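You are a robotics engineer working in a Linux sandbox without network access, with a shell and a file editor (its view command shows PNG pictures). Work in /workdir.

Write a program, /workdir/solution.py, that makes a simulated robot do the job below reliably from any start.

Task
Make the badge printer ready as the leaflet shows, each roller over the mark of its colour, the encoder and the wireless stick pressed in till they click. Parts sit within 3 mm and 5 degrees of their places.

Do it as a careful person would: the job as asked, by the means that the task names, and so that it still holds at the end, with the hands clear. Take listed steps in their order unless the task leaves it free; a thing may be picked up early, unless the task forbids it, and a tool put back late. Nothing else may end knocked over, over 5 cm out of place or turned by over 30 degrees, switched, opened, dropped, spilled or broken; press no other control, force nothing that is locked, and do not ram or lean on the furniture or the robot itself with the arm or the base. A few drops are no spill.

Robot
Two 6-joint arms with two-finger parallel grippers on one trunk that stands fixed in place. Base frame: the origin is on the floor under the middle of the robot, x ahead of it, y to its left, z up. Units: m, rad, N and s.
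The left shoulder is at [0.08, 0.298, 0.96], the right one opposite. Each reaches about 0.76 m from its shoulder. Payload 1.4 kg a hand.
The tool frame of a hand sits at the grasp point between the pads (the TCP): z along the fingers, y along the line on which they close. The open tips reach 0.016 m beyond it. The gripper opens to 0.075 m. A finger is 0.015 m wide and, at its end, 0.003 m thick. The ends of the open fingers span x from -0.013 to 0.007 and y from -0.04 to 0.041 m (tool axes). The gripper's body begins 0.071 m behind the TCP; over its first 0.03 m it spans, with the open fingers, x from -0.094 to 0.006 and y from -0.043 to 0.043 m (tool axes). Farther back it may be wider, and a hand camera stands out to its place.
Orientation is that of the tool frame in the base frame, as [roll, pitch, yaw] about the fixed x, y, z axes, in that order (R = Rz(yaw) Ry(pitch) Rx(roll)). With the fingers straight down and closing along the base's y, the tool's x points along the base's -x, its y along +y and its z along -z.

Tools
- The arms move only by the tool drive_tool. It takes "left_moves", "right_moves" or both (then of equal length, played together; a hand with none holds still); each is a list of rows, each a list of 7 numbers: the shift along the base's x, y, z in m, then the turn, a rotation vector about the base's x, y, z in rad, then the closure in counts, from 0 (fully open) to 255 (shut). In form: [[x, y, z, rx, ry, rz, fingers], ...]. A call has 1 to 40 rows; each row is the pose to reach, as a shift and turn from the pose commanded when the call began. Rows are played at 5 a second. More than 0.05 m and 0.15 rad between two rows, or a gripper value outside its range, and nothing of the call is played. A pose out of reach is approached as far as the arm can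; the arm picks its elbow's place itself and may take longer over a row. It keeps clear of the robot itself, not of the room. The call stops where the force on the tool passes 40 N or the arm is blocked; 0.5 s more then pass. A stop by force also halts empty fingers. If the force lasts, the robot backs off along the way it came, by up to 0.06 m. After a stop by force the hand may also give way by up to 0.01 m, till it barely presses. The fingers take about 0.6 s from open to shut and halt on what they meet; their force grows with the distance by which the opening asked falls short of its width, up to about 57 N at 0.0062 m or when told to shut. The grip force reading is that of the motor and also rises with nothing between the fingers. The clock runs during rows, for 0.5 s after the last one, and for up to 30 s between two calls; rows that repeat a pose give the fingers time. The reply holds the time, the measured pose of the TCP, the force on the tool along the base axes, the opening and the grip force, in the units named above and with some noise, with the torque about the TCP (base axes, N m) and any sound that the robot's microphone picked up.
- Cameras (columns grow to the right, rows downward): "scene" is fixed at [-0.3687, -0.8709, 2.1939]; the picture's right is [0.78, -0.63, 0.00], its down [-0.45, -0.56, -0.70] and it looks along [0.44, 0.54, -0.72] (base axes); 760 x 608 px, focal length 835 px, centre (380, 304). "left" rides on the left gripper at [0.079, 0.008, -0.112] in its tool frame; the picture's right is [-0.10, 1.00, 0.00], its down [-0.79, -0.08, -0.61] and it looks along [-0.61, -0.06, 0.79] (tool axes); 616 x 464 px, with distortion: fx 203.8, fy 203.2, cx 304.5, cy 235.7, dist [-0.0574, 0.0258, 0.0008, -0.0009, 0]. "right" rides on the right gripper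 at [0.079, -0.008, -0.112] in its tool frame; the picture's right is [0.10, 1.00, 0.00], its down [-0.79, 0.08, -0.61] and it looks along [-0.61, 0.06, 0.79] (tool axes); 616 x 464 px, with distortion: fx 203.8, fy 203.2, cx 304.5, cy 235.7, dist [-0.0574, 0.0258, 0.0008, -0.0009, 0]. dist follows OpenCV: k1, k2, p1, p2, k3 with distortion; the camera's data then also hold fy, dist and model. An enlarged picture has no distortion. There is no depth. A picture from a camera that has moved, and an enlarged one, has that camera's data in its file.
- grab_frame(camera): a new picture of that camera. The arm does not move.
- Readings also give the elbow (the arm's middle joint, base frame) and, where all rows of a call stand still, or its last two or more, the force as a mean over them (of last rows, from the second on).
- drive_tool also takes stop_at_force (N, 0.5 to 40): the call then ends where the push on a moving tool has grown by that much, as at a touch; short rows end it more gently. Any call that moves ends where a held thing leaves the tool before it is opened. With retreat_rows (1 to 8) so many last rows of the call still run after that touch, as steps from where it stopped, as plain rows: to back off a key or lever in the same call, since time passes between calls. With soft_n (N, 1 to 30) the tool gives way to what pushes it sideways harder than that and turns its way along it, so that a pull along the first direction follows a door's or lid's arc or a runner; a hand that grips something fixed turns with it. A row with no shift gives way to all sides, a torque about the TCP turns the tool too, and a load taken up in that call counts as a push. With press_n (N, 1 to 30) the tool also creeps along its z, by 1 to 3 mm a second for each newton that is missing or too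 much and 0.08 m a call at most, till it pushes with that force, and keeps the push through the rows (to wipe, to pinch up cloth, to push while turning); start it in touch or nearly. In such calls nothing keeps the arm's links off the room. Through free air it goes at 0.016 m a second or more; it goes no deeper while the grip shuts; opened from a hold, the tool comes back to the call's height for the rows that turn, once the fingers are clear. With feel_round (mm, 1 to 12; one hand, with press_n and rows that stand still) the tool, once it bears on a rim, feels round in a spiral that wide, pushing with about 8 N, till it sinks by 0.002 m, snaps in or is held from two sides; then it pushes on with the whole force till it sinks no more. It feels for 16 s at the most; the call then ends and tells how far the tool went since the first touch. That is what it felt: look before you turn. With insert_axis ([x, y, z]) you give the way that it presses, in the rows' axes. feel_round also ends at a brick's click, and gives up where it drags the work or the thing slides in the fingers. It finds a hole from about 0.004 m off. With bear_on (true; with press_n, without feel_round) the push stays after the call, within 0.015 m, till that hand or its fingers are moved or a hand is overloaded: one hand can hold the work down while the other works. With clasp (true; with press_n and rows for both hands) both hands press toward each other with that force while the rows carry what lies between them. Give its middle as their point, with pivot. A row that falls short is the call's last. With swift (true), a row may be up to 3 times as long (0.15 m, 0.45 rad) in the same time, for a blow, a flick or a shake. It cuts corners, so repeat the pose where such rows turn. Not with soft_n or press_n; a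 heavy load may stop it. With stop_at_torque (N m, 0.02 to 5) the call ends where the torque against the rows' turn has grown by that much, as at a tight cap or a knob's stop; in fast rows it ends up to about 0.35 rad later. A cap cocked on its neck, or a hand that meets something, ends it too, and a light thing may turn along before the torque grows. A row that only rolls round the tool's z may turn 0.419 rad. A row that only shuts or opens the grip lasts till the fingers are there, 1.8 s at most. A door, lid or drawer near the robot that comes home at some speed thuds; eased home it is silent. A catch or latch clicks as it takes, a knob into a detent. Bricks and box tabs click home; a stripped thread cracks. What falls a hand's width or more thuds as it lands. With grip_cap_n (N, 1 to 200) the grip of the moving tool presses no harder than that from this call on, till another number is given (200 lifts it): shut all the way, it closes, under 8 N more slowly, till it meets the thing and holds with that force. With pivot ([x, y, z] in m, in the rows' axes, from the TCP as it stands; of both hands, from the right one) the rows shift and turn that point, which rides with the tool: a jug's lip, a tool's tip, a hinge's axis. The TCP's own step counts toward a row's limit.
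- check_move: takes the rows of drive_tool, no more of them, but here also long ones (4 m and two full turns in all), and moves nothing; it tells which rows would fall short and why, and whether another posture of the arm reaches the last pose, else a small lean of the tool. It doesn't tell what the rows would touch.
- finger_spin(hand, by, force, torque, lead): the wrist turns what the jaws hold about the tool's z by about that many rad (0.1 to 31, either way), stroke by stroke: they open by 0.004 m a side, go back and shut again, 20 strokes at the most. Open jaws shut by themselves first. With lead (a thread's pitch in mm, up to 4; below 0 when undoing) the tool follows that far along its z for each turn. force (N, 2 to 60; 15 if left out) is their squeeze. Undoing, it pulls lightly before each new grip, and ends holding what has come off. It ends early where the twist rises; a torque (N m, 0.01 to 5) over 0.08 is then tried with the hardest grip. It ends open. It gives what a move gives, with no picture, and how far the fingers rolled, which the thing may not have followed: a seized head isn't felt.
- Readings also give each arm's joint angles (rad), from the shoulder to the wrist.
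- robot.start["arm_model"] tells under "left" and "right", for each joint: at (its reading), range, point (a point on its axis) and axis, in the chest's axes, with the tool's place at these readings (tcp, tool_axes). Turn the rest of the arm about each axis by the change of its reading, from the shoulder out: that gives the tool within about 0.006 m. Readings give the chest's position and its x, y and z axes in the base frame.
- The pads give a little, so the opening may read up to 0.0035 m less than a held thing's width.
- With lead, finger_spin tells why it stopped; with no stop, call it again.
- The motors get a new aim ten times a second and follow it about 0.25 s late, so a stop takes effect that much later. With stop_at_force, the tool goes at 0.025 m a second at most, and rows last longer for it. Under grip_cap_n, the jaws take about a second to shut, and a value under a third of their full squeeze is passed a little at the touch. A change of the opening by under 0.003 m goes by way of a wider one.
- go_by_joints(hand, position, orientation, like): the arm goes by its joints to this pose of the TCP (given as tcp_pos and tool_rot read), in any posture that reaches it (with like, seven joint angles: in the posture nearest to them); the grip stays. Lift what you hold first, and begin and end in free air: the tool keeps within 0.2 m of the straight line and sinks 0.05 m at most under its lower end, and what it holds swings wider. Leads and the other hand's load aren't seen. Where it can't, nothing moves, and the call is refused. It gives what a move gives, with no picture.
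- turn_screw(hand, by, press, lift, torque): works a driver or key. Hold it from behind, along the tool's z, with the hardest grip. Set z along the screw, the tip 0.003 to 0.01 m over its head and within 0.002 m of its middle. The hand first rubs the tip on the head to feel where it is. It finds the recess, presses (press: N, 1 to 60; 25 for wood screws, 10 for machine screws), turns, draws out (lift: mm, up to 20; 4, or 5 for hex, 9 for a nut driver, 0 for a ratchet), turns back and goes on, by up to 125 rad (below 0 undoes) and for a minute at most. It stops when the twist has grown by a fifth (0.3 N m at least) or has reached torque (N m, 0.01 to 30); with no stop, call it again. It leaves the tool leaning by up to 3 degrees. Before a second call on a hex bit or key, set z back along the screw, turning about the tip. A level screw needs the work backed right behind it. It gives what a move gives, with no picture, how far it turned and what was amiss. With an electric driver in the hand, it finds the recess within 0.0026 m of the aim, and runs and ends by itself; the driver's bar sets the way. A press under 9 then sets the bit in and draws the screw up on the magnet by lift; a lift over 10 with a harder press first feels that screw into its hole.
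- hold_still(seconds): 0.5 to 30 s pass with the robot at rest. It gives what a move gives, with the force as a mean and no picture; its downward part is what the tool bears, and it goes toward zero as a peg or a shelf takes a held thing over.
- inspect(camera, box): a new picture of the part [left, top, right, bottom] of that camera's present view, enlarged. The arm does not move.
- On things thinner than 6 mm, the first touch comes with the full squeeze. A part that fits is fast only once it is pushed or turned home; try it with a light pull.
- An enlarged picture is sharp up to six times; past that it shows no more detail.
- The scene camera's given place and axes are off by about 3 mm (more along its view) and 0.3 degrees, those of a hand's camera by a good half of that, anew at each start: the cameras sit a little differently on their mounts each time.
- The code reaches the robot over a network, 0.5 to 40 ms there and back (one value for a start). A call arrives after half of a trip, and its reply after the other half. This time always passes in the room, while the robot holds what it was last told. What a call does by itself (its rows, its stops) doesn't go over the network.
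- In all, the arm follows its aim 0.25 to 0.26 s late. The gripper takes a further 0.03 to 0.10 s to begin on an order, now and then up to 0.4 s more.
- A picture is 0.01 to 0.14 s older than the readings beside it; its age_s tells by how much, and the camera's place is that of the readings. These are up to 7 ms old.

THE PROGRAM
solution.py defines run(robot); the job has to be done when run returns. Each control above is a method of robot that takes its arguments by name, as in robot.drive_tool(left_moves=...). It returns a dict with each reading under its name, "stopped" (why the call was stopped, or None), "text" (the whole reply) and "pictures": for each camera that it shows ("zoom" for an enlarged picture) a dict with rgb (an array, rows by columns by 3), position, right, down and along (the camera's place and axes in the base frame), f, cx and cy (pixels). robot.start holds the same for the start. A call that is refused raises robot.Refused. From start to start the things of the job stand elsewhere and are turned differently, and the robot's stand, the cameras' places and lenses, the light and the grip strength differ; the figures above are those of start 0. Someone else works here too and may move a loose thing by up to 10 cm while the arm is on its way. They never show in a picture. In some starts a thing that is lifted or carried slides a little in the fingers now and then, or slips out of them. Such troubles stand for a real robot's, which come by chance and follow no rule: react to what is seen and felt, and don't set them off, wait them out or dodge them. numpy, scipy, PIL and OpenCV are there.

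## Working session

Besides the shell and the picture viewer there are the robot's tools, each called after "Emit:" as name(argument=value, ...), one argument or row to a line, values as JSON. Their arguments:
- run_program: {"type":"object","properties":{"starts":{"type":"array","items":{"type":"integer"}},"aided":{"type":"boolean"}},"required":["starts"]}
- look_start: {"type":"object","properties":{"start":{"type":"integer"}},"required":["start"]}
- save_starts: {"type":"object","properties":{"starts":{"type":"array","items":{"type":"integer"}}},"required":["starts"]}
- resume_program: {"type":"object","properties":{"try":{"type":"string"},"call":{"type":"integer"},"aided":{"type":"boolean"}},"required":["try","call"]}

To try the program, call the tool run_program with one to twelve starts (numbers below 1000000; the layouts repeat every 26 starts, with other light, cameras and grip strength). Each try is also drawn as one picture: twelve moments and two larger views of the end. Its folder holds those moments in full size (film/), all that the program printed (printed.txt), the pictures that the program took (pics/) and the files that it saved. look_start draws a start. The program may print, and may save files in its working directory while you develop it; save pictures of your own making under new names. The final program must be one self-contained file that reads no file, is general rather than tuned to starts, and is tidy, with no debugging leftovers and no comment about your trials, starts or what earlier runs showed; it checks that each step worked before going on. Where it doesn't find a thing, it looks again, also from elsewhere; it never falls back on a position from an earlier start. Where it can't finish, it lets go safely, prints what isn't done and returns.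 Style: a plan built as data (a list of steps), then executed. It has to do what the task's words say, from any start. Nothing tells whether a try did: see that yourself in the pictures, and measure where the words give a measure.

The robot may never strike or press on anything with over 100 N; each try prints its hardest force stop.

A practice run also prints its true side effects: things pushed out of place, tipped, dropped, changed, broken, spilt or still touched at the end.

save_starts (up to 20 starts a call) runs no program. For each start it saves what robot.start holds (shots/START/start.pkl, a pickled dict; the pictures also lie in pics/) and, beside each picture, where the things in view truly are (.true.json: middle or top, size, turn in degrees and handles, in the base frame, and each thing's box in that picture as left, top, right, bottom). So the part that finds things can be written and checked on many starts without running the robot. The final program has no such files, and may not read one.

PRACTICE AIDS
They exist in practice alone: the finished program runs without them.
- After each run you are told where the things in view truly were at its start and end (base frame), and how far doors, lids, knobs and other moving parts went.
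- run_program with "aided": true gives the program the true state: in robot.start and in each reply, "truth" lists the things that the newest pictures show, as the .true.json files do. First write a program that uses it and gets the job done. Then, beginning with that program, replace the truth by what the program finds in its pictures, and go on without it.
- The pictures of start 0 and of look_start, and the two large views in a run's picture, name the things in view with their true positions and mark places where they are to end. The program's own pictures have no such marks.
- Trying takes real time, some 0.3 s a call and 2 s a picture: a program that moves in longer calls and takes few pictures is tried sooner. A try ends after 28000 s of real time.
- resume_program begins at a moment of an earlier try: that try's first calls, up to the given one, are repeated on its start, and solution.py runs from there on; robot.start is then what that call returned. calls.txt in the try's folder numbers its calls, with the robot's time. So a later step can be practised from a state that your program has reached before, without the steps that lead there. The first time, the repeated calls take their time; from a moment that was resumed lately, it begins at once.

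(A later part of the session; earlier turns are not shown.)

```bash
cd /workdir/dev; cat src/h_job.py
```

```text
# ---------------------------------------------------------------- doing the job

def grip_doubt(along, across, pitch, other):
    """The doubt about a part between the pads, in the tool's axes."""
    return np.diag(np.r_[np.array([along, across, along]) * MM, np.array([other, pitch, other]) * DEG] ** 2)


JUST_GRIPPED, FIRM, SLID = grip_doubt(1.5, 0.8, 2, 1.2), grip_doubt(0.3, 0.2, 0.5, 0.3), grip_doubt(4, 0.8, 7, 1.2)
ASKEW = grip_doubt(7, 1.5, 12, 5)
HOVER, NUDGE, ENTRIES, TURNS = 0.006, 5.0, 12, 20
SPOTS = np.array(list(product(np.linspace(-4, 4, 21) * MM, repeat=2)))
IN_PLACE = limits(2.8, 2.8, 2.5, 3.5, 3.5)


def caught(misses, catch):
    """The chance that guides catch a part that seems to miss them by some shifts."""
    return 1 / (1 + np.sum((misses / catch) ** 4, -1))


def overlap(part, tool):
    """How far a tool has to rise for its fingertips to be well above a part."""
    return carry(part.pose, part.shape.corners)[:, 2].max() + 0.008 - carry(tool, fingers(0).corners)[:, 2].min()


def edge_on(hold):
    """Whether the pads meet a part's top and bottom, so that only the bare table is a plain enough ground to see it against."""
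    return abs(hold[1, 2]) > 0.9


def half_turns(seat, pose):
    return HALF_TURN if np.trace((inv(seat) @ pose)[:2, :2]) < 0 else np.eye(4)


class Job(Bench):
    """Takes the parts to their seats, and makes up for what goes wrong on the way."""

    # -- looking

    def fit_held(self, arm, view, hold, doubt, method):
        to_part, view.pose = adjoint(inv(hold) @ frame(PAD)), arm.tool @ arm.mount
        return method([view], arm.held.shape, arm.tool @ hold, to_part @ doubt @ to_part.T, self.scene(arm.held) + arm.body())

    def find_hold(self, arm, holds):
        """Finds out how a part has come to lie in the fingers, where that may be far from each of some ways."""
        view = arm.picture_of(np.concatenate([carry(arm.tool @ hold, arm.held.block.corners) for hold in holds]), 30)
        fit = max((self.fit_held(arm, view, hold, ASKEW, align_widely) for hold in holds), key=lambda fit: fit.merit)
        if fit.merit > 0.27:
            arm.hold = inv(arm.tool) @ fit.pose
            arm.correct(0)

    def observe_held(self, arm, view):
        """Measures how a part lies in the fingers; it counts as slid only if that fits clearly better."""
        fits = [self.fit_held(arm, view, arm.hold, doubt, align) for doubt in (arm.hold_doubt, SLID, ASKEW)]
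        fit = fits[np.argmax([fit.quality - odds for fit, odds in zip(fits, (0, 0.08, 0.16))])]
        if fit.quality > 0.27:
            arm.hold, arm.hold_doubt = inv(arm.tool) @ fit.pose, FIRM
            arm.correct(0)
        return fit.quality > 0.27

    def look_at_held(self, arm):
        """Makes sure that a part is still in the hand; where it is too thin to be felt, by sight."""
        seen = self.observe_held(arm, arm.picture_of(carry(arm.held.pose, arm.held.block.corners), 25))
        if arm.gap < 0.5 * arm.grip or (not seen and arm.grip < 4 * MM):
            raise Lost("it slipped out of the fingers")

    def look_at(self, arm, part):
        """Measures where a part is, at first together with its holder; gives the merit of that."""
        thing = self.holder_of(part) or part
        size = np.sqrt(np.diag(self.belief.doubt(arm, thing.pose, thing))[:3].max())
        view = arm.picture_of(np.r_[carry(part.pose, part.block.corners), carry(thing.pose, thing.block.corners)], 14 + 3000 * size)
        merit = self.observe(arm, view, thing)
        if merit and thing is not part:
            self.observe(arm, view, part, widely=False)
        return merit

    def look_for(self, arm, part, least):
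        """Makes sure that a part is where it was, unless that is hidden; seen with too little merit, it is sought close by."""
        merit, thing, before = self.look_at(arm, part), self.holder_of(part) or part, part.pose
        if merit < least and self.in_sight(arm, thing):
            view = arm.picture(WHOLE)
            thing.merit = self.observe(arm, view, thing) + 0.1
            if thing.fell_at is not None or thing.pose[2, 3] < TABLE + 0.02:
                self.search([(arm, view)], thing, FAIR)
            change = offset(before, part.pose @ half_turns(before, part.pose))
            if norm(change[:3]) > 0.015 or norm(change[3:]) > 0.15:
                raise Trouble("it has been moved")
            if not merit:
                raise Lost("it is not where it was")
            part.pose = before @ nudge(change)

    def look_after(self, arm, part, poses):
        """Finds a part near one of some poses on the table."""
        view = arm.picture_of(carry_each(poses, part.block.corners).reshape(-1, 3), 40)
        others = self.scene(part) + arm.body()
        fit = max((align_widely([view], part.shape, pose, self.belief.doubt(arm, pose) + level_doubt(13, 12, pose), others)
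                   for pose in poses), key=lambda fit: fit.merit)
        self.put(part, fit.pose, level_doubt(5, 5, fit.pose))
        if self.observe(arm, view, part) < DOUBTFUL:
            raise Lost("it is not where it was left")

    def look_at_seat(self, arm, part):
        around = part.block.corners + np.sign(part.block.corners - part.block.middle) * (0.03, 0.03, 0)
        view = arm.picture_of(np.r_[carry(part.seat(), around), carry(part.pose, part.block.corners)], 6)
        if arm.held and not edge_on(arm.hold):
            self.observe_held(arm, view)
        self.observe(arm, view, self.printer)
        if part.base is not self.printer:
            self.observe(arm, view, part.base, widely=False)
        return view

    def is_seated(self, arm, part):
        """Looks at a part that has been let go at its seat; where it is hidden or seems amiss, also from higher up."""
        flip, amiss = half_turns(part.seat(), part.pose), 0
        for rise in (0.04, 0.025, 0.025):
            arm.glide(shifted(arm.tool, UP * rise))
            self.put(part, part.seat() @ flip, level_doubt(0.4, 0.4), part.base)
            view = self.look_at_seat(arm, part)
            doubt, others = self.belief.doubt(arm, part.pose, part), self.scene(part) + arm.body()
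            near, far = (align([view], part.shape, part.pose, doubt + more, others) for more in (0, spread(5, 6)))
            beside = np.any(np.abs(offset(part.seat() @ flip, far.pose)) > IN_PLACE)
            if beside and far.merit > max(near.merit + 0.07, 0.25) and not part.click:
                amiss += 1
                if amiss == 2:
                    self.put(part, far.pose, spread(1, 1), part.base)
                    return False
            elif max(near.merit, far.merit) > 0.25:
                self.observe(arm, view, part, widely=False)
                return True
        return True

    # -- handling

    def hover(self, arm, part, tool, opening):
        """Goes to well above a pose of the tool in a part's axes, with the other arm out of the way."""
        for other in self.arms:
            if other is not arm:
                other.fold(self.blocks())
        arm.opening = opening
        arm.travel(shifted(part.pose @ tool, UP * (overlap(part, part.pose @ tool) + 0.035)), self.blocks())

    def approach(self, arm, part, tool):
        """Comes down, by sight, to a pose of the tool in a part's axes."""
        clear, pads, fine = overlap(part, part.pose @ tool), frame(PAD), np.diag(1 / limits(2, 1.2, 1.5, 2, 2))
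        self.look_for(arm, part, SURE)
        arm.glide(shifted(part.pose @ tool, UP * clear))
        self.look_for(arm, part, DOUBTFUL)
        arm.settle(shifted(part.pose @ tool, UP * clear) @ pads, pads, fine / 2)
        part.handled = True
        arm.glide(part.pose @ tool)
        arm.settle(part.pose @ tool @ pads, pads, fine)

    def shove(self, part, shove, arm, tool):
        self.hover(arm, part, frame(shove.start) @ tool, 0)
        self.observe(arm, arm.picture(WHOLE), self.printer)
        self.approach(arm, part, frame(shove.start) @ tool)
        start, way = part.pose, part.pose[:3, :3] @ shove.way
        load = 0.0 if shove.depth else DRAG
        part.shoves += 1
        with suppress(Trouble):
            if load:
                arm.drag(start @ tool, -0.5 * load * UP)
            arm.drag(shifted(start @ tool, way), FRICTION * (part.weight + load) * unit(way) - load * UP)
            arm.glide(shifted(arm.tool, start[:3, :3] @ shove.start))
        arm.travel(shifted(arm.tool, UP * 0.06), self.blocks(part))
        self.look_after(arm, part, start @ shove.poses[::3])
        part.skids += not shove.depth and (part.pose - start)[:3, 3] @ way < 0.4 * way @ way

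    def pick(self, part, move):
        arm = move.arm
        self.hover(arm, part, move.met, move.gap)
        self.approach(arm, part, move.met)
        arm.set_fingers(0)
        if not move.held_width - 0.005 < arm.gap < move.met_width + 0.003:
            part.misses += 1
            raise Lost("the fingers missed it")
        arm.held, arm.grip = part, arm.gap
        arm.hold = arm.first_hold = inv(move.held)
        arm.hold_doubt = JUST_GRIPPED
        for holder in self.holders:
            holder.load.pop(part, None)
        arm.glide(shifted(arm.tool, UP * LIFT))
        if move.met_width > move.held_width:
            self.find_hold(arm, [inv(move.held), inv(move.met)])

    def line_up(self, arm, part, gate):
        """Brings a part, by sight, to where a turn of the shoulder alone takes it down through a pose."""
        across = 0.4 * part.catch
        sizes = np.r_[across, across, 3 * MM, 1.7 * DEG, 1.7 * DEG, np.clip(across / norm(part.shape.high[:2]), 0.4 * DEG, 2 * DEG)]
        for left in range(4, -1, -1):
            self.look_at_seat(arm, part)
            dip = arm.motions(arm.hold)[:, 1]
            shear = np.eye(6) - np.outer(dip / dip[2] * (1, 1, 0, 1, 1, 1), np.eye(6)[2])
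            goal, measure = gate() @ nudge(dip / dip[2] * HOVER), shear / sizes[:, None]
            if not left or norm(measure @ offset(part.pose, goal)) < 1.3:
                return dip
            arm.settle(goal, arm.hold, measure, 3)

    def lower(self, arm, part, goal, beyond):
        """Lowers a part in short steps until it is down or goes no further; tells the height that is left."""
        urge, height = np.zeros(6), part.pose[2, 3] - goal[2, 3]
        while height > 0.0015:
            way, step = goal[:2, 3] - part.pose[:2, 3], min(height + beyond, 0.009)
            short = arm.follow(arm.line(arm.tool, shifted(arm.tool, np.r_[way, -step])), 0.004, urge=urge)
            before, height = height, part.pose[2, 3] - goal[2, 3]
            if before - height < 0.0012:
                break
            urge += 0.5 * short
        return height

    def press(self, arm, force):
        arm.follow(arm.line(arm.tool, shifted(arm.tool, -UP * 0.002)), 0.008, -UP * force)

    def push_home(self, arm, part, goal, beyond):
        """Takes a part down to a pose, with a push where it catches or has to click; tells whether it got there."""
        if part.click:
            for force in (part.click, 1.4 * part.click):
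                self.press(arm, force)
                if "snap" in arm.heard or part.pose[2, 3] - goal[2, 3] > part.guide - 0.002:
                    break
            return "snap" in arm.heard
        height = self.lower(arm, part, goal, beyond)
        while height > 0.0025:
            self.press(arm, NUDGE)
            before, height = height, self.lower(arm, part, goal, beyond)
            if before - height < 0.002:
                break
        self.look_at_seat(arm, part)
        return part.pose[2, 3] - goal[2, 3] < min(0.003, part.guide / 2)

    def insert(self, arm, part, station):
        """Tries to enter a part into its guides, each time where they are then likeliest to be."""
        attitude = frame(rotation=(inv(part.seat()) @ station.pose)[:3, :3])
        drop = station.drop * (not part.click)
        top = part.guide + abs(attitude[2, 0]) * part.shape.high[0]
        level, spot, odds = top, np.zeros(2), np.exp(-norm(SPOTS, axis=1) / 0.0007)

        def goal(height):
            return part.seat() @ frame((*spot, height)) @ attitude

        arm.heard = ""
        arm.travel(goal(level + 0.025) @ inv(arm.hold), self.blocks(part))
        self.look_at_seat(arm, part)
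        for _ in range(ENTRIES):
            arm.glide(goal(level + HOVER) @ inv(arm.hold))
            dip = self.line_up(arm, part, lambda: goal(level))
            depth = part.pose[2, 3] - goal(level - 0.004)[2, 3]
            arm.follow(np.array([arm.joints, arm.joints - np.eye(6)[1] * depth / dip[2]]), 0.004)
            tried = carry(inv(part.seat()), part.pose[:3, 3])[:2]
            if self.push_home(arm, part, goal(drop), 0.002 * (drop == 0)):
                return
            height = part.pose[2, 3] - part.seat()[2, 3]
            level = top if height > part.guide - 0.008 else height
            odds *= 1 - 0.6 * caught(SPOTS - tried, part.catch)
            spot = SPOTS[np.argmax(caught(SPOTS[:, None] - SPOTS, part.catch) @ odds)]
            arm.glide(shifted(arm.tool, UP * (level + HOVER + 0.004 - height)))
        part.bad_holds.append(arm.hold)
        raise Trouble("it does not go in")

    def release(self, arm, station):
        arm.held = None
        arm.set_fingers(station.gaps[0])
        if station.under[0]:
            arm.glide(arm.tool @ frame((0, 0, -0.022)))

    def seat(self, arm, part, station):
        self.insert(arm, part, station)
        self.release(arm, station)
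        if not self.is_seated(arm, part):
            raise Trouble("it does not sit right")
        self.fitted[part] = part.place

    def set_down(self, arm, part, station):
        def resting(height):
            pose = station.tools[0] @ arm.hold
            return shifted(pose, UP * (TABLE + height - carry(pose, part.shape.corners)[:, 2].min()))

        arm.travel(resting(0.025) @ inv(arm.hold), self.blocks(part))
        self.observe(arm, arm.picture(WHOLE), self.printer)
        self.look_at_held(arm)
        arm.glide(resting(0.008) @ inv(arm.hold))
        self.lower(arm, part, resting(0), 0.003)
        self.release(arm, station)
        self.put(part, station.pose, level_doubt(4, 4, station.pose))
        arm.glide(shifted(arm.tool, UP * max(overlap(part, arm.tool) + 0.005, 0.04)))
        if not self.look_at(arm, part):
            raise Lost("it did not stay where it was put")

    def deliver(self, arm, wanted, to_seat):
        """Leaves a part at its seat, if asked to and the way it is held allows that, or else near a wanted pose."""
        part = arm.held
        self.look_at_held(arm)
        station = plan_release(arm, self.things(), self.ground, wanted, to_seat)
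        if station is None:
            raise Stuck("there is no place to put it")
        (self.set_down if station.drop is None else self.seat)(arm, part, station)

    def expose(self, part):
        """Shoves a part that could not be taken when its turn comes, until that is easy; tells whether that is over."""
        later, bound = self.scene_for(part), min(EASY + 0.5 + part.shoves / 2, HARD) if part.shoves else HARD
        if any(can_take(part, part.pose, Grasps.of(part, arms), self.arms, later, bound) for arms in ((), self.arms)):
            return True
        for lean in DRAG_LEANS:
            choice = plan_shove(part, self.arms, self.things(), self.ground, later, lean)
            if choice:
                self.shove(part, *choice)
                return False
        return True

    def advance(self, part):
        """Does the next thing that brings a part nearer to its seat; tells whether it is there."""
        if self.expose(part):
            move = plan_move(part, self.arms, self.things(), self.ground)
            if move is None:
                raise Stuck("no grasp reaches it")
            self.pick(part, move)
            self.deliver(move.arm, move.target.pose, move.target.drop is not None)
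        return part in self.fitted

    def persist(self, part, action):
        """Repeats an action on a part until it is done, and puts things right in between."""
        for _ in range(TURNS):
            holding = [arm for arm in self.arms if arm.held]
            try:
                if holding:
                    self.deliver(holding[0], part.pose, False)
                elif part.pose is None:
                    self.survey()
                elif action(part):
                    return
            except Trouble as trouble:
                print(f"{part.name}: {trouble}")
                if isinstance(trouble, Lost):
                    self.lose(part)
        raise Stuck("too many attempts have failed")

    def lose(self, part):
        """Frees the fingers and gives up the place of a part; at first its holder's too, which may have been moved."""
        for arm in self.arms:
            arm.held = None
            if arm.opening == 0 and arm.gap > 1 * MM:
                arm.set_fingers(min(arm.gap + 0.01, FULL_GAP))
        holder = self.holder_of(part)
        if holder and part.misses > 1:
            del holder.load[part]
        if part.handled and not self.holder_of(part):
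            part.fall()
        self.forget(self.holder_of(part) or part)

    # -- the steps of the plan

    def gather(self):
        for part in self.parts.values():
            self.persist(part, self.expose)

    def fit(self, name):
        self.persist(self.parts[name], self.advance)

    def withdraw(self):
        """Lets go of what is still held, on the table, and takes both hands away."""
        for arm in self.arms:
            with suppress(Trouble, Stuck):
                if arm.held:
                    self.deliver(arm, arm.held.pose, False)
            with suppress(Trouble):
                arm.fold(self.blocks())


PLAN = [
    ("find the printer and its parts", Job.survey),
    ("bring within reach what the finished printer would shut off", Job.gather),
    ("lay the red feed roller over the red mark", Job.fit, "feed roller"),
    ("lay the blue cleaning roller over the blue mark", Job.fit, "cleaning roller"),
    ("press the encoder in till it clicks", Job.fit, "encoder"),
    ("put the ribbon cassette in", Job.fit, "ribbon cassette"),
    ("put the hood on", Job.fit, "hood"),
    ("stand the hopper in its place", Job.fit, "hopper"),
    ("put the blank cards into the hopper", Job.fit, "card stack"),
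    ("lay the weight on the cards", Job.fit, "card weight"),
    ("put the lid on the hopper", Job.fit, "hopper lid"),
    ("stand the catcher in its place", Job.fit, "catcher"),
    ("press the wireless stick in till it clicks", Job.fit, "wireless stick"),
]


def run(robot):
    job = Job(robot)
    for done, (_, action, *arguments) in enumerate(PLAN):
        try:
            action(job, *arguments)
        except (Trouble, Stuck) as trouble:
            print(f"Stopped: {trouble}. Not done: " + "; ".join(words for words, *_ in PLAN[done:]))
            break
    else:
        print("The printer is ready.")
    job.withdraw()
```

```bash
cd /workdir/dev; cat src/a_geom.py src/b_arm.py
```

```text
from contextlib import suppress
from copy import copy
from functools import lru_cache
from heapq import heappop, heappush
from itertools import islice, product, takewhile

import cv2
import numpy as np
from numpy.linalg import inv, norm

MM = 1e-3
DEG = np.pi / 180
UP = np.array([0.0, 0.0, 1.0])
TABLE = 0.74


# ---------------------------------------------------------------- rigid motions

def turn(vector):
    """Rotation matrix of a rotation vector."""
    return cv2.Rodrigues(np.asarray(vector, float))[0]


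def unturn(rotation):
    """Rotation vector of a rotation matrix."""
    m = rotation[:3, :3]
    axis = 0.5 * np.array([m[2, 1] - m[1, 2], m[0, 2] - m[2, 0], m[1, 0] - m[0, 1]])
    sine, cosine = norm(axis), 0.5 * (np.trace(m) - 1)
    if cosine < -0.99:
        return cv2.Rodrigues(np.ascontiguousarray(m))[0].ravel()
    return axis * (np.arctan2(sine, cosine) / sine if sine > 1e-12 else 1.0)


def frame(place=(0, 0, 0), rotation=None):
    pose = np.eye(4)
    pose[:3, 3] = place
    if rotation is not None:
        pose[:3, :3] = rotation
    return pose


def flat(x, y, z, yaw=0.0):
    """Pose of something that stands level."""
    return frame((x, y, z), turn((0, 0, yaw)))


def nudge(step):
    """Pose of a six-vector: a shift, then a rotation vector."""
    return frame(step[:3], turn(step[3:]))


def offset(a, b):
    """The six-vector that leads from pose a to pose b, in the axes of a."""
    d = inv(a) @ b
    return np.r_[d[:3, 3], unturn(d)]


def adjoint(pose):
    """Carries six-vectors from the axes of a pose to those of its parent."""
    r, (x, y, z) = pose[:3, :3], pose[:3, 3]
    a = np.zeros((6, 6))
    a[:3, :3] = a[3:, 3:] = r
    a[:3, 3:] = np.array([[0, -z, y], [z, 0, -x], [-y, x, 0]]) @ r
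    return a


def carry(pose, points):
    return np.asarray(points) @ pose[:3, :3].T + pose[:3, 3]


def carry_each(poses, points):
    return points @ poses[..., :3, :3].swapaxes(-1, -2) + poses[..., None, :3, 3]


def shifted(pose, shift):
    return frame(pose[:3, 3] + shift, pose[:3, :3])


def heading(pose):
    return np.arctan2(pose[1, 0], pose[0, 0])


def unit(v):
    return v / np.maximum(norm(v, axis=-1, keepdims=True), 1e-12)


def spread(mm, degrees):
    """Covariance of a six-vector from standard deviations."""
    return np.diag(np.r_[np.ones(3) * mm * MM, np.ones(3) * degrees * DEG] ** 2)


# ---------------------------------------------------------------- shapes

# Colours relative to the table top; None where the colour is not known.
PAINTS = {
    "table": (1.0, 1.0, 1.0), "deck": (0.34, 0.34, 0.37), "black": (0.2, 0.2, 0.21),
    "grey": (0.62, 0.64, 0.7), "slate": (0.38, 0.42, 0.48), "beige": (1.2, 1.18, 1.13),
    "white": (1.3, 1.3, 1.3), "teal": (0.24, 0.8, 0.85), "red": (1.08, 0.3, 0.27),
    "blue": (0.3, 0.68, 1.28), "yellow": (1.35, 1.12, 0.3), "gold": (1.0, 0.78, 0.25),
    "orange": (1.3, 0.65, 0.15), "wood": (0.98, 0.72, 0.48), "purple": (0.8, 0.27, 0.65),
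    "cyan": (0.2, 0.85, 1.15), "pink": (1.0, 0.2, 0.55), "olive": (0.62, 0.7, 0.56),
    "steel": None,
}
PAINT_NAMES = list(PAINTS)
PAINT_RGB = np.array([c or (np.nan,) * 3 for c in PAINTS.values()])


class Solid:
    """A convex outline (mm) drawn out along one of the axes; it may taper to a second outline."""

    def __init__(self, outline, axis, span, paint, fillet=0.0, smooth=False, taper=None):
        count = len(outline)
        across = [k for k in range(3) if k != axis]
        low, high = np.zeros((2, count, 3))
        low[:, across], high[:, across] = outline, outline if taper is None else taper
        low[:, axis], high[:, axis] = min(span), max(span)
        low, high = low * MM, high * MM
        walls = unit(np.cross(np.roll(low, -1, 0) - low, high - low))
        walls *= np.sign(np.sum(walls * (low - low.mean(0)), 1))[:, None]
        cap = np.tile(np.eye(3)[axis], (count, 1))
        self.corners = np.r_[low, high]
        self.normals = np.r_[walls, -cap[:1], cap[:1]]
        self.levels = np.sum(self.normals * np.r_[low, low[:1], high[:1]], 1)
        self.paint, self.fillet = PAINT_NAMES.index(paint), fillet * MM
        none = np.zeros((count, 1))
        self.edges = np.r_[np.c_[low, high, walls, np.roll(walls, 1, 0), none + smooth],
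                           np.c_[low, np.roll(low, -1, 0), walls, -cap, none],
                           np.c_[high, np.roll(high, -1, 0), walls, cap, none]]

    def moved(self, pose):
        solid, r, e = copy(self), pose[:3, :3].T, self.edges
        solid.corners, solid.normals = carry(pose, self.corners), self.normals @ r
        solid.levels = self.levels + solid.normals @ pose[:3, 3]
        solid.edges = np.c_[carry(pose, e[:, :3]), carry(pose, e[:, 3:6]), e[:, 6:9] @ r, e[:, 9:12] @ r, e[:, 12:]]
        return solid


def span(extent):
    return (-extent, extent) if np.isscalar(extent) else extent


def box(x, y, z, paint, **more):
    """A box; each extent is a half width or a pair of bounds."""
    (x0, x1), (y0, y1) = span(x), span(y)
    return Solid([(x0, y0), (x1, y0), (x1, y1), (x0, y1)], 2, span(z), paint, **more)


def rod(axis, centre, radius, extent, paint, sides=20):
    angles = (np.arange(sides) + 0.5) * 2 * np.pi / sides
    outline = np.c_[np.cos(angles), np.sin(angles)] * radius * 1.006 + centre
    return Solid(outline, axis, span(extent), paint, smooth=True)


def both(extent):
    return [extent, (-extent[1], -extent[0])]


def lip(inner, width, z, bevel, side, centre=0.0):
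    """Outline of a wall that is bevelled on its inner side."""
    points = [(inner, z[0]), (inner + width, z[0]), (inner + width, z[1]),
              (inner + bevel[0], z[1]), (inner, z[1] - bevel[1])]
    return [(centre + side * u, v) for u, v in points]


def rim(x, y, half_x, half_y, width, z, bevel, paint):
    """Four bevelled walls round an opening."""
    along_x = (x - half_x - width, x + half_x + width)
    along_y = (y - half_y - width, y + half_y + width)
    return ([Solid(lip(half_x, width, z, bevel, s, x), 1, along_y, paint) for s in (1, -1)]
            + [Solid(lip(half_y, width, z, bevel, s, y), 0, along_x, paint) for s in (1, -1)])


class Shape:
    """A rigid union of convex solids."""

    def __init__(self, solids):
        self.solids = solids
        self.normals = np.concatenate([s.normals for s in solids]).astype(np.float32)
        self.levels = np.concatenate([s.levels for s in solids]).astype(np.float32)
        sizes = [len(s.levels) for s in solids]
        self.first = np.cumsum([0] + sizes[:-1])
        self.owner = np.repeat(np.arange(len(solids)), sizes)
        self.paints = np.array([s.paint for s in solids])
        self.corners = np.concatenate([s.corners for s in solids])
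        self.low, self.high = self.corners.min(0), self.corners.max(0)
        self.middle = (self.low + self.high) / 2
        self.radius = norm(self.high - self.low) / 2
        pieces = []
        for solid in solids:
            for edge in solid.edges:
                a, b = edge[:3], edge[3:6]
                length = norm(b - a)
                if length < 0.4 * MM + 2 * solid.fillet:
                    continue
                trim = solid.fillet / length
                cuts = np.linspace(trim, 1 - trim, int(length / 0.02) + 2)[:, None]
                ends = a + cuts * (b - a)
                pieces += [np.r_[p, q, edge[6:], solid.fillet] for p, q in zip(ends, ends[1:])]
        self.edges = np.array(pieces)

    def cast(self, eye, rays):
        """Distance, face normal and paint where unit rays from the eye first meet the shape."""
        distance = np.full(len(rays), np.inf)
        normal, paint = np.zeros((len(rays), 3)), np.zeros(len(rays), int)
        towards = self.middle - eye
        near = np.flatnonzero(towards @ towards - (rays @ towards) ** 2 < self.radius ** 2)
        if len(near):
            slope = self.normals @ rays[near].T.astype(np.float32)
            slope[np.abs(slope) < 1e-9] = 1e-9
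            reach = (self.levels - self.normals @ eye).astype(np.float32)[:, None] / slope
            entries = np.where(slope < 0, reach, -np.inf)
            enter = np.maximum.reduceat(entries, self.first)
            leave = np.minimum.reduceat(np.where(slope > 0, reach, np.inf), self.first)
            enter[(enter > leave) | (enter < 0)] = np.inf
            solid, nearest = enter.argmin(0), enter.min(0)
            face = np.where(self.owner[:, None] == solid, entries, -np.inf).argmax(0)
            distance[near], normal[near], paint[near] = nearest, self.normals[face], self.paints[solid]
        return distance, normal, paint

    def gap(self, points):
        """Lower bound of the distance of points from the shape; negative inside."""
        heights = self.normals @ points.T.astype(np.float32) - self.levels[:, None]
        return np.maximum.reduceat(heights, self.first).min(0)

    def skin(self, point, reach):
        """Points on the surface round a point."""
        found = []
        for solid in self.solids:
            low, high = solid.corners.min(0), solid.corners.max(0)
            marks = [np.linspace(a, b, int((b - a) / 0.002) + 2) for a, b in zip(low, high)]
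            points = np.stack(np.meshgrid(*marks), -1).reshape(-1, 3)
            found.append(points[norm(points - point, axis=1) < reach])
        points = np.concatenate(found)
        return points[np.abs(self.gap(points)) < 0.1 * MM].astype(np.float32)


def cast(scene, eye, rays):
    """Like Shape.cast for a list of (shape, pose); a ray that meets nothing shows the table."""
    distance = np.full(len(rays), np.inf)
    normal, paint = np.tile(UP, (len(rays), 1)), np.zeros(len(rays), int)
    for shape, pose in scene:
        r = pose[:3, :3]
        d, n, p = shape.cast((eye - pose[:3, 3]) @ r, rays @ r)
        nearer = d < distance
        distance[nearer], normal[nearer], paint[nearer] = d[nearer], n[nearer] @ r.T, p[nearer]
    return distance, normal, paint


def room(points, radii, wanted, obstacles):
    """For each set of balls, the least share of its wanted room that a ball has (at most 1)."""
    share = np.minimum((points[..., 2] - TABLE - radii) / wanted, 1.0)
    radii, wanted = np.broadcast_to(radii, share.shape), np.broadcast_to(wanted, share.shape)
    low, high = points.reshape(-1, 3).min(0), points.reshape(-1, 3).max(0)
    for shape, pose in obstacles:
        middle = carry(pose, shape.middle)
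        if norm(middle - np.clip(middle, low, high)) < shape.radius + 0.08:
            local = carry(inv(pose), points)
            near = np.all(np.abs(local - shape.middle) < (shape.high - shape.low) / 2 + (radii + wanted)[..., None], -1)
            if near.any():
                share[near] = np.minimum(share[near], (shape.gap(local[near]) - radii[near]) / wanted[near])
    return share.min(-1)


# ---------------------------------------------------------------- the arms

SIDES = {"left": 1, "right": -1}
SHOULDER = np.array([0.06, 0.3, 0.96])
SHOULDER_OFFSET, UPPER_ARM, FOREARM, WRIST = 0.02, 0.264, 0.2523, 0.074
TOOL_OFFSET = np.array([0.044, 0.0, 0.1664])
# Joint angles are counted from the arm that stands straight up, about these axes.
JOINT_AXES = (2, 1, 1, 1, 0, 2)
JOINT_LOW = np.array([-2.58, -1.536, 0.0, -1.295, -1.536, -2.059])
JOINT_HIGH = np.array([2.58, 2.059, 2.814, 1.776, 1.536, 2.059])
FULL_GAP = 0.075
PAD = np.array([0.5, 0.0, 10.5]) * MM


def spin(axis, angles):
    """Poses turned by some angles about one of the axes."""
    i, j = (axis + 1) % 3, (axis + 2) % 3
    poses = np.tile(np.eye(4), np.shape(angles) + (1, 1))
    poses[..., i, i] = poses[..., j, j] = np.cos(angles)
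    poses[..., j, i], poses[..., i, j] = np.sin(angles), -np.sin(angles)
    return poses


def links(side, joints):
    """The frames behind each of the six joints, and that of the tool."""
    steps = (SHOULDER * (1, side, 1), (SHOULDER_OFFSET, 0, 0), (0, 0, UPPER_ARM),
             (0, 0, FOREARM), (0, 0, WRIST), (0, 0, 0))
    pose, frames = np.eye(4), []
    for k, (step, axis) in enumerate(zip(steps, JOINT_AXES)):
        pose = pose @ frame(step) @ spin(axis, joints[..., k])
        frames.append(pose)
    return frames + [pose @ frame(TOOL_OFFSET)]


def twists(frames):
    """The six-vectors by which the joints move the hand, in the axes of the room."""
    return np.array([adjoint(pose)[:, 3 + axis] for pose, axis in zip(frames, JOINT_AXES)]).T


def postures(side, poses):
    """Joint angles for tool poses; out of reach, the elbow is straight."""
    r, place = poses[..., :3, :3], poses[..., :3, 3]
    wrist = place - r @ TOOL_OFFSET - SHOULDER * (1, side, 1)
    swing = np.arctan2(wrist[..., 1], wrist[..., 0])
    outward = np.stack([np.cos(swing), np.sin(swing), 0 * swing], -1)
    across = np.cross(UP, outward)
    lean = np.sum(r[..., 2] * across, -1)
    link = unit(r[..., 2] - lean[..., None] * across)
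    hub = wrist - WRIST * link
    out, height = np.sum(hub * outward, -1) - SHOULDER_OFFSET, hub[..., 2]
    cosine = (out ** 2 + height ** 2 - UPPER_ARM ** 2 - FOREARM ** 2) / (2 * UPPER_ARM * FOREARM)
    bend = np.arccos(np.clip(cosine, -1, 1))
    lift = np.arctan2(out, height) - np.arctan2(FOREARM * np.sin(bend), UPPER_ARM + FOREARM * np.cos(bend))
    pitch = np.arctan2(np.sum(link * outward, -1), link[..., 2]) % (2 * np.pi)
    x0 = np.cross(across, link)
    roll = np.arctan2(np.sum(r[..., 0] * np.cross(r[..., 2], x0), -1), np.sum(r[..., 0] * x0, -1))
    return np.stack([swing, lift, bend, pitch - lift - bend, -np.arcsin(np.clip(lean, -1, 1)), roll], -1)


def strain(joints):
    """The cost of postures near a joint's end or at full stretch; infinite where too near."""
    room = np.minimum(joints - JOINT_LOW, JOINT_HIGH - joints) / DEG
    least, easy = np.array([5, 5, 18, 5, 5, 5]), np.array([15, 15, 48, 15, 15, 15])
    cost = np.clip((easy - room) / (easy - least), 0, None) ** 2 @ (1, 1, 4, 1, 1, 1)
    return np.where(np.all(room > least, -1), cost, np.inf)


def hand_rotation(yaw, tilt, roll=0.0):
    """The tool's axes, with the fingers leaning toward yaw by tilt; unless it is rolled, the camera looks that way."""
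    return turn((0, 0, yaw)) @ turn((0, -tilt, 0)) @ np.diag([-1.0, 1.0, -1.0]) @ turn((0, 0, roll))


def from_angles(angles):
    roll, pitch, yaw = angles
    return turn((0, 0, yaw)) @ turn((0, pitch, 0)) @ turn((roll, 0, 0))


def to_angles(r):
    return [float(np.arctan2(r[2, 1], r[2, 2])), float(-np.arcsin(np.clip(r[2, 0], -1, 1))),
            float(np.arctan2(r[1, 0], r[0, 0]))]


# Cuts through a shut finger, from the root to the tip: z, the bounds in x, the bounds in y (mm).
FINGER = np.array([(-62, -94, 6, 4, 25), (-51, -56, 5.6, 4, 25.2), (-10.5, -29.4, 6.5, 0.9, 7.3), (16, -5.1, 6, 0, 2.9)])
HAND_BODY = Shape([box((-96, 8), 62, (-88, -50), "black"), rod(2, (-44, 0), 30, (-200, -88), "black", 8)])


@lru_cache(maxsize=None)
def fingers(gap_mm):
    """The outer parts of both fingers at an opening."""
    def cut(row, side):
        _, x0, x1, y0, y1 = row
        return [(x, side * (y + gap_mm / 2)) for x, y in ((x0, y0), (x1, y0), (x1, y1), (x0, y1))]
    shape = Shape([Solid(cut(a, side), 2, (a[0], b[0]), "black", taper=cut(b, side))
                   for a, b in zip(FINGER[1:], FINGER[2:]) for side in (1, -1)])
    heights = shape.edges[:, [2, 5]]
    shape.edges = shape.edges[(np.ptp(heights, axis=1) > 0.1 * MM) | (heights[:, 0] > 0.015)]
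    return shape


@lru_cache(maxsize=None)
def hand_balls(gap_mm):
    """Balls that outline the hand: place in the tool's axes, radius, and the room each should have."""
    balls = []
    for z in (16, 13, 10, 7, 4, 1, -2, -5, -8, -11, -19, -28, -39, -51, -57):
        x0, x1, *faces = (np.interp(z, FINGER[:, 0], FINGER[:, k]) for k in range(1, 5))
        for x in np.linspace(x0, x1, 3 + (z < 5) + (z < -15)):
            balls += [(x, side * (y + gap_mm / 2), z, 0, 2.5 + 0.05 * (16 - z)) for y in faces for side in (1, -1)]
    half = max(43, 25 + gap_mm / 2)
    balls += [(x, y, z, 0, 8) for x in np.linspace(-96, 8, 5) for y in np.linspace(-half, half, 5) for z in (-62, -88)]
    balls += [(x, 0, -121, 7, 8) for x in (10, 35, 60)] + [(86, y, -121, 16, 9) for y in (-9, 9)]
    balls += [(-44, 0, -105, 32, 10), (-44, 0, -135, 32, 10), (-44, 0, -166, 42, 12)]
    return np.array(balls) * MM


WRIST_BALLS = np.array([(-55, 0, 74, 31, 12), (-76, 0, 74, 31, 12), (-70, 0, 50, 31, 12)]) * MM
FOREARM_BALLS = np.array([(0, 0, FOREARM * share, 0.036, 0.015) for share in (0.4, 0.6, 0.8, 1)])
```

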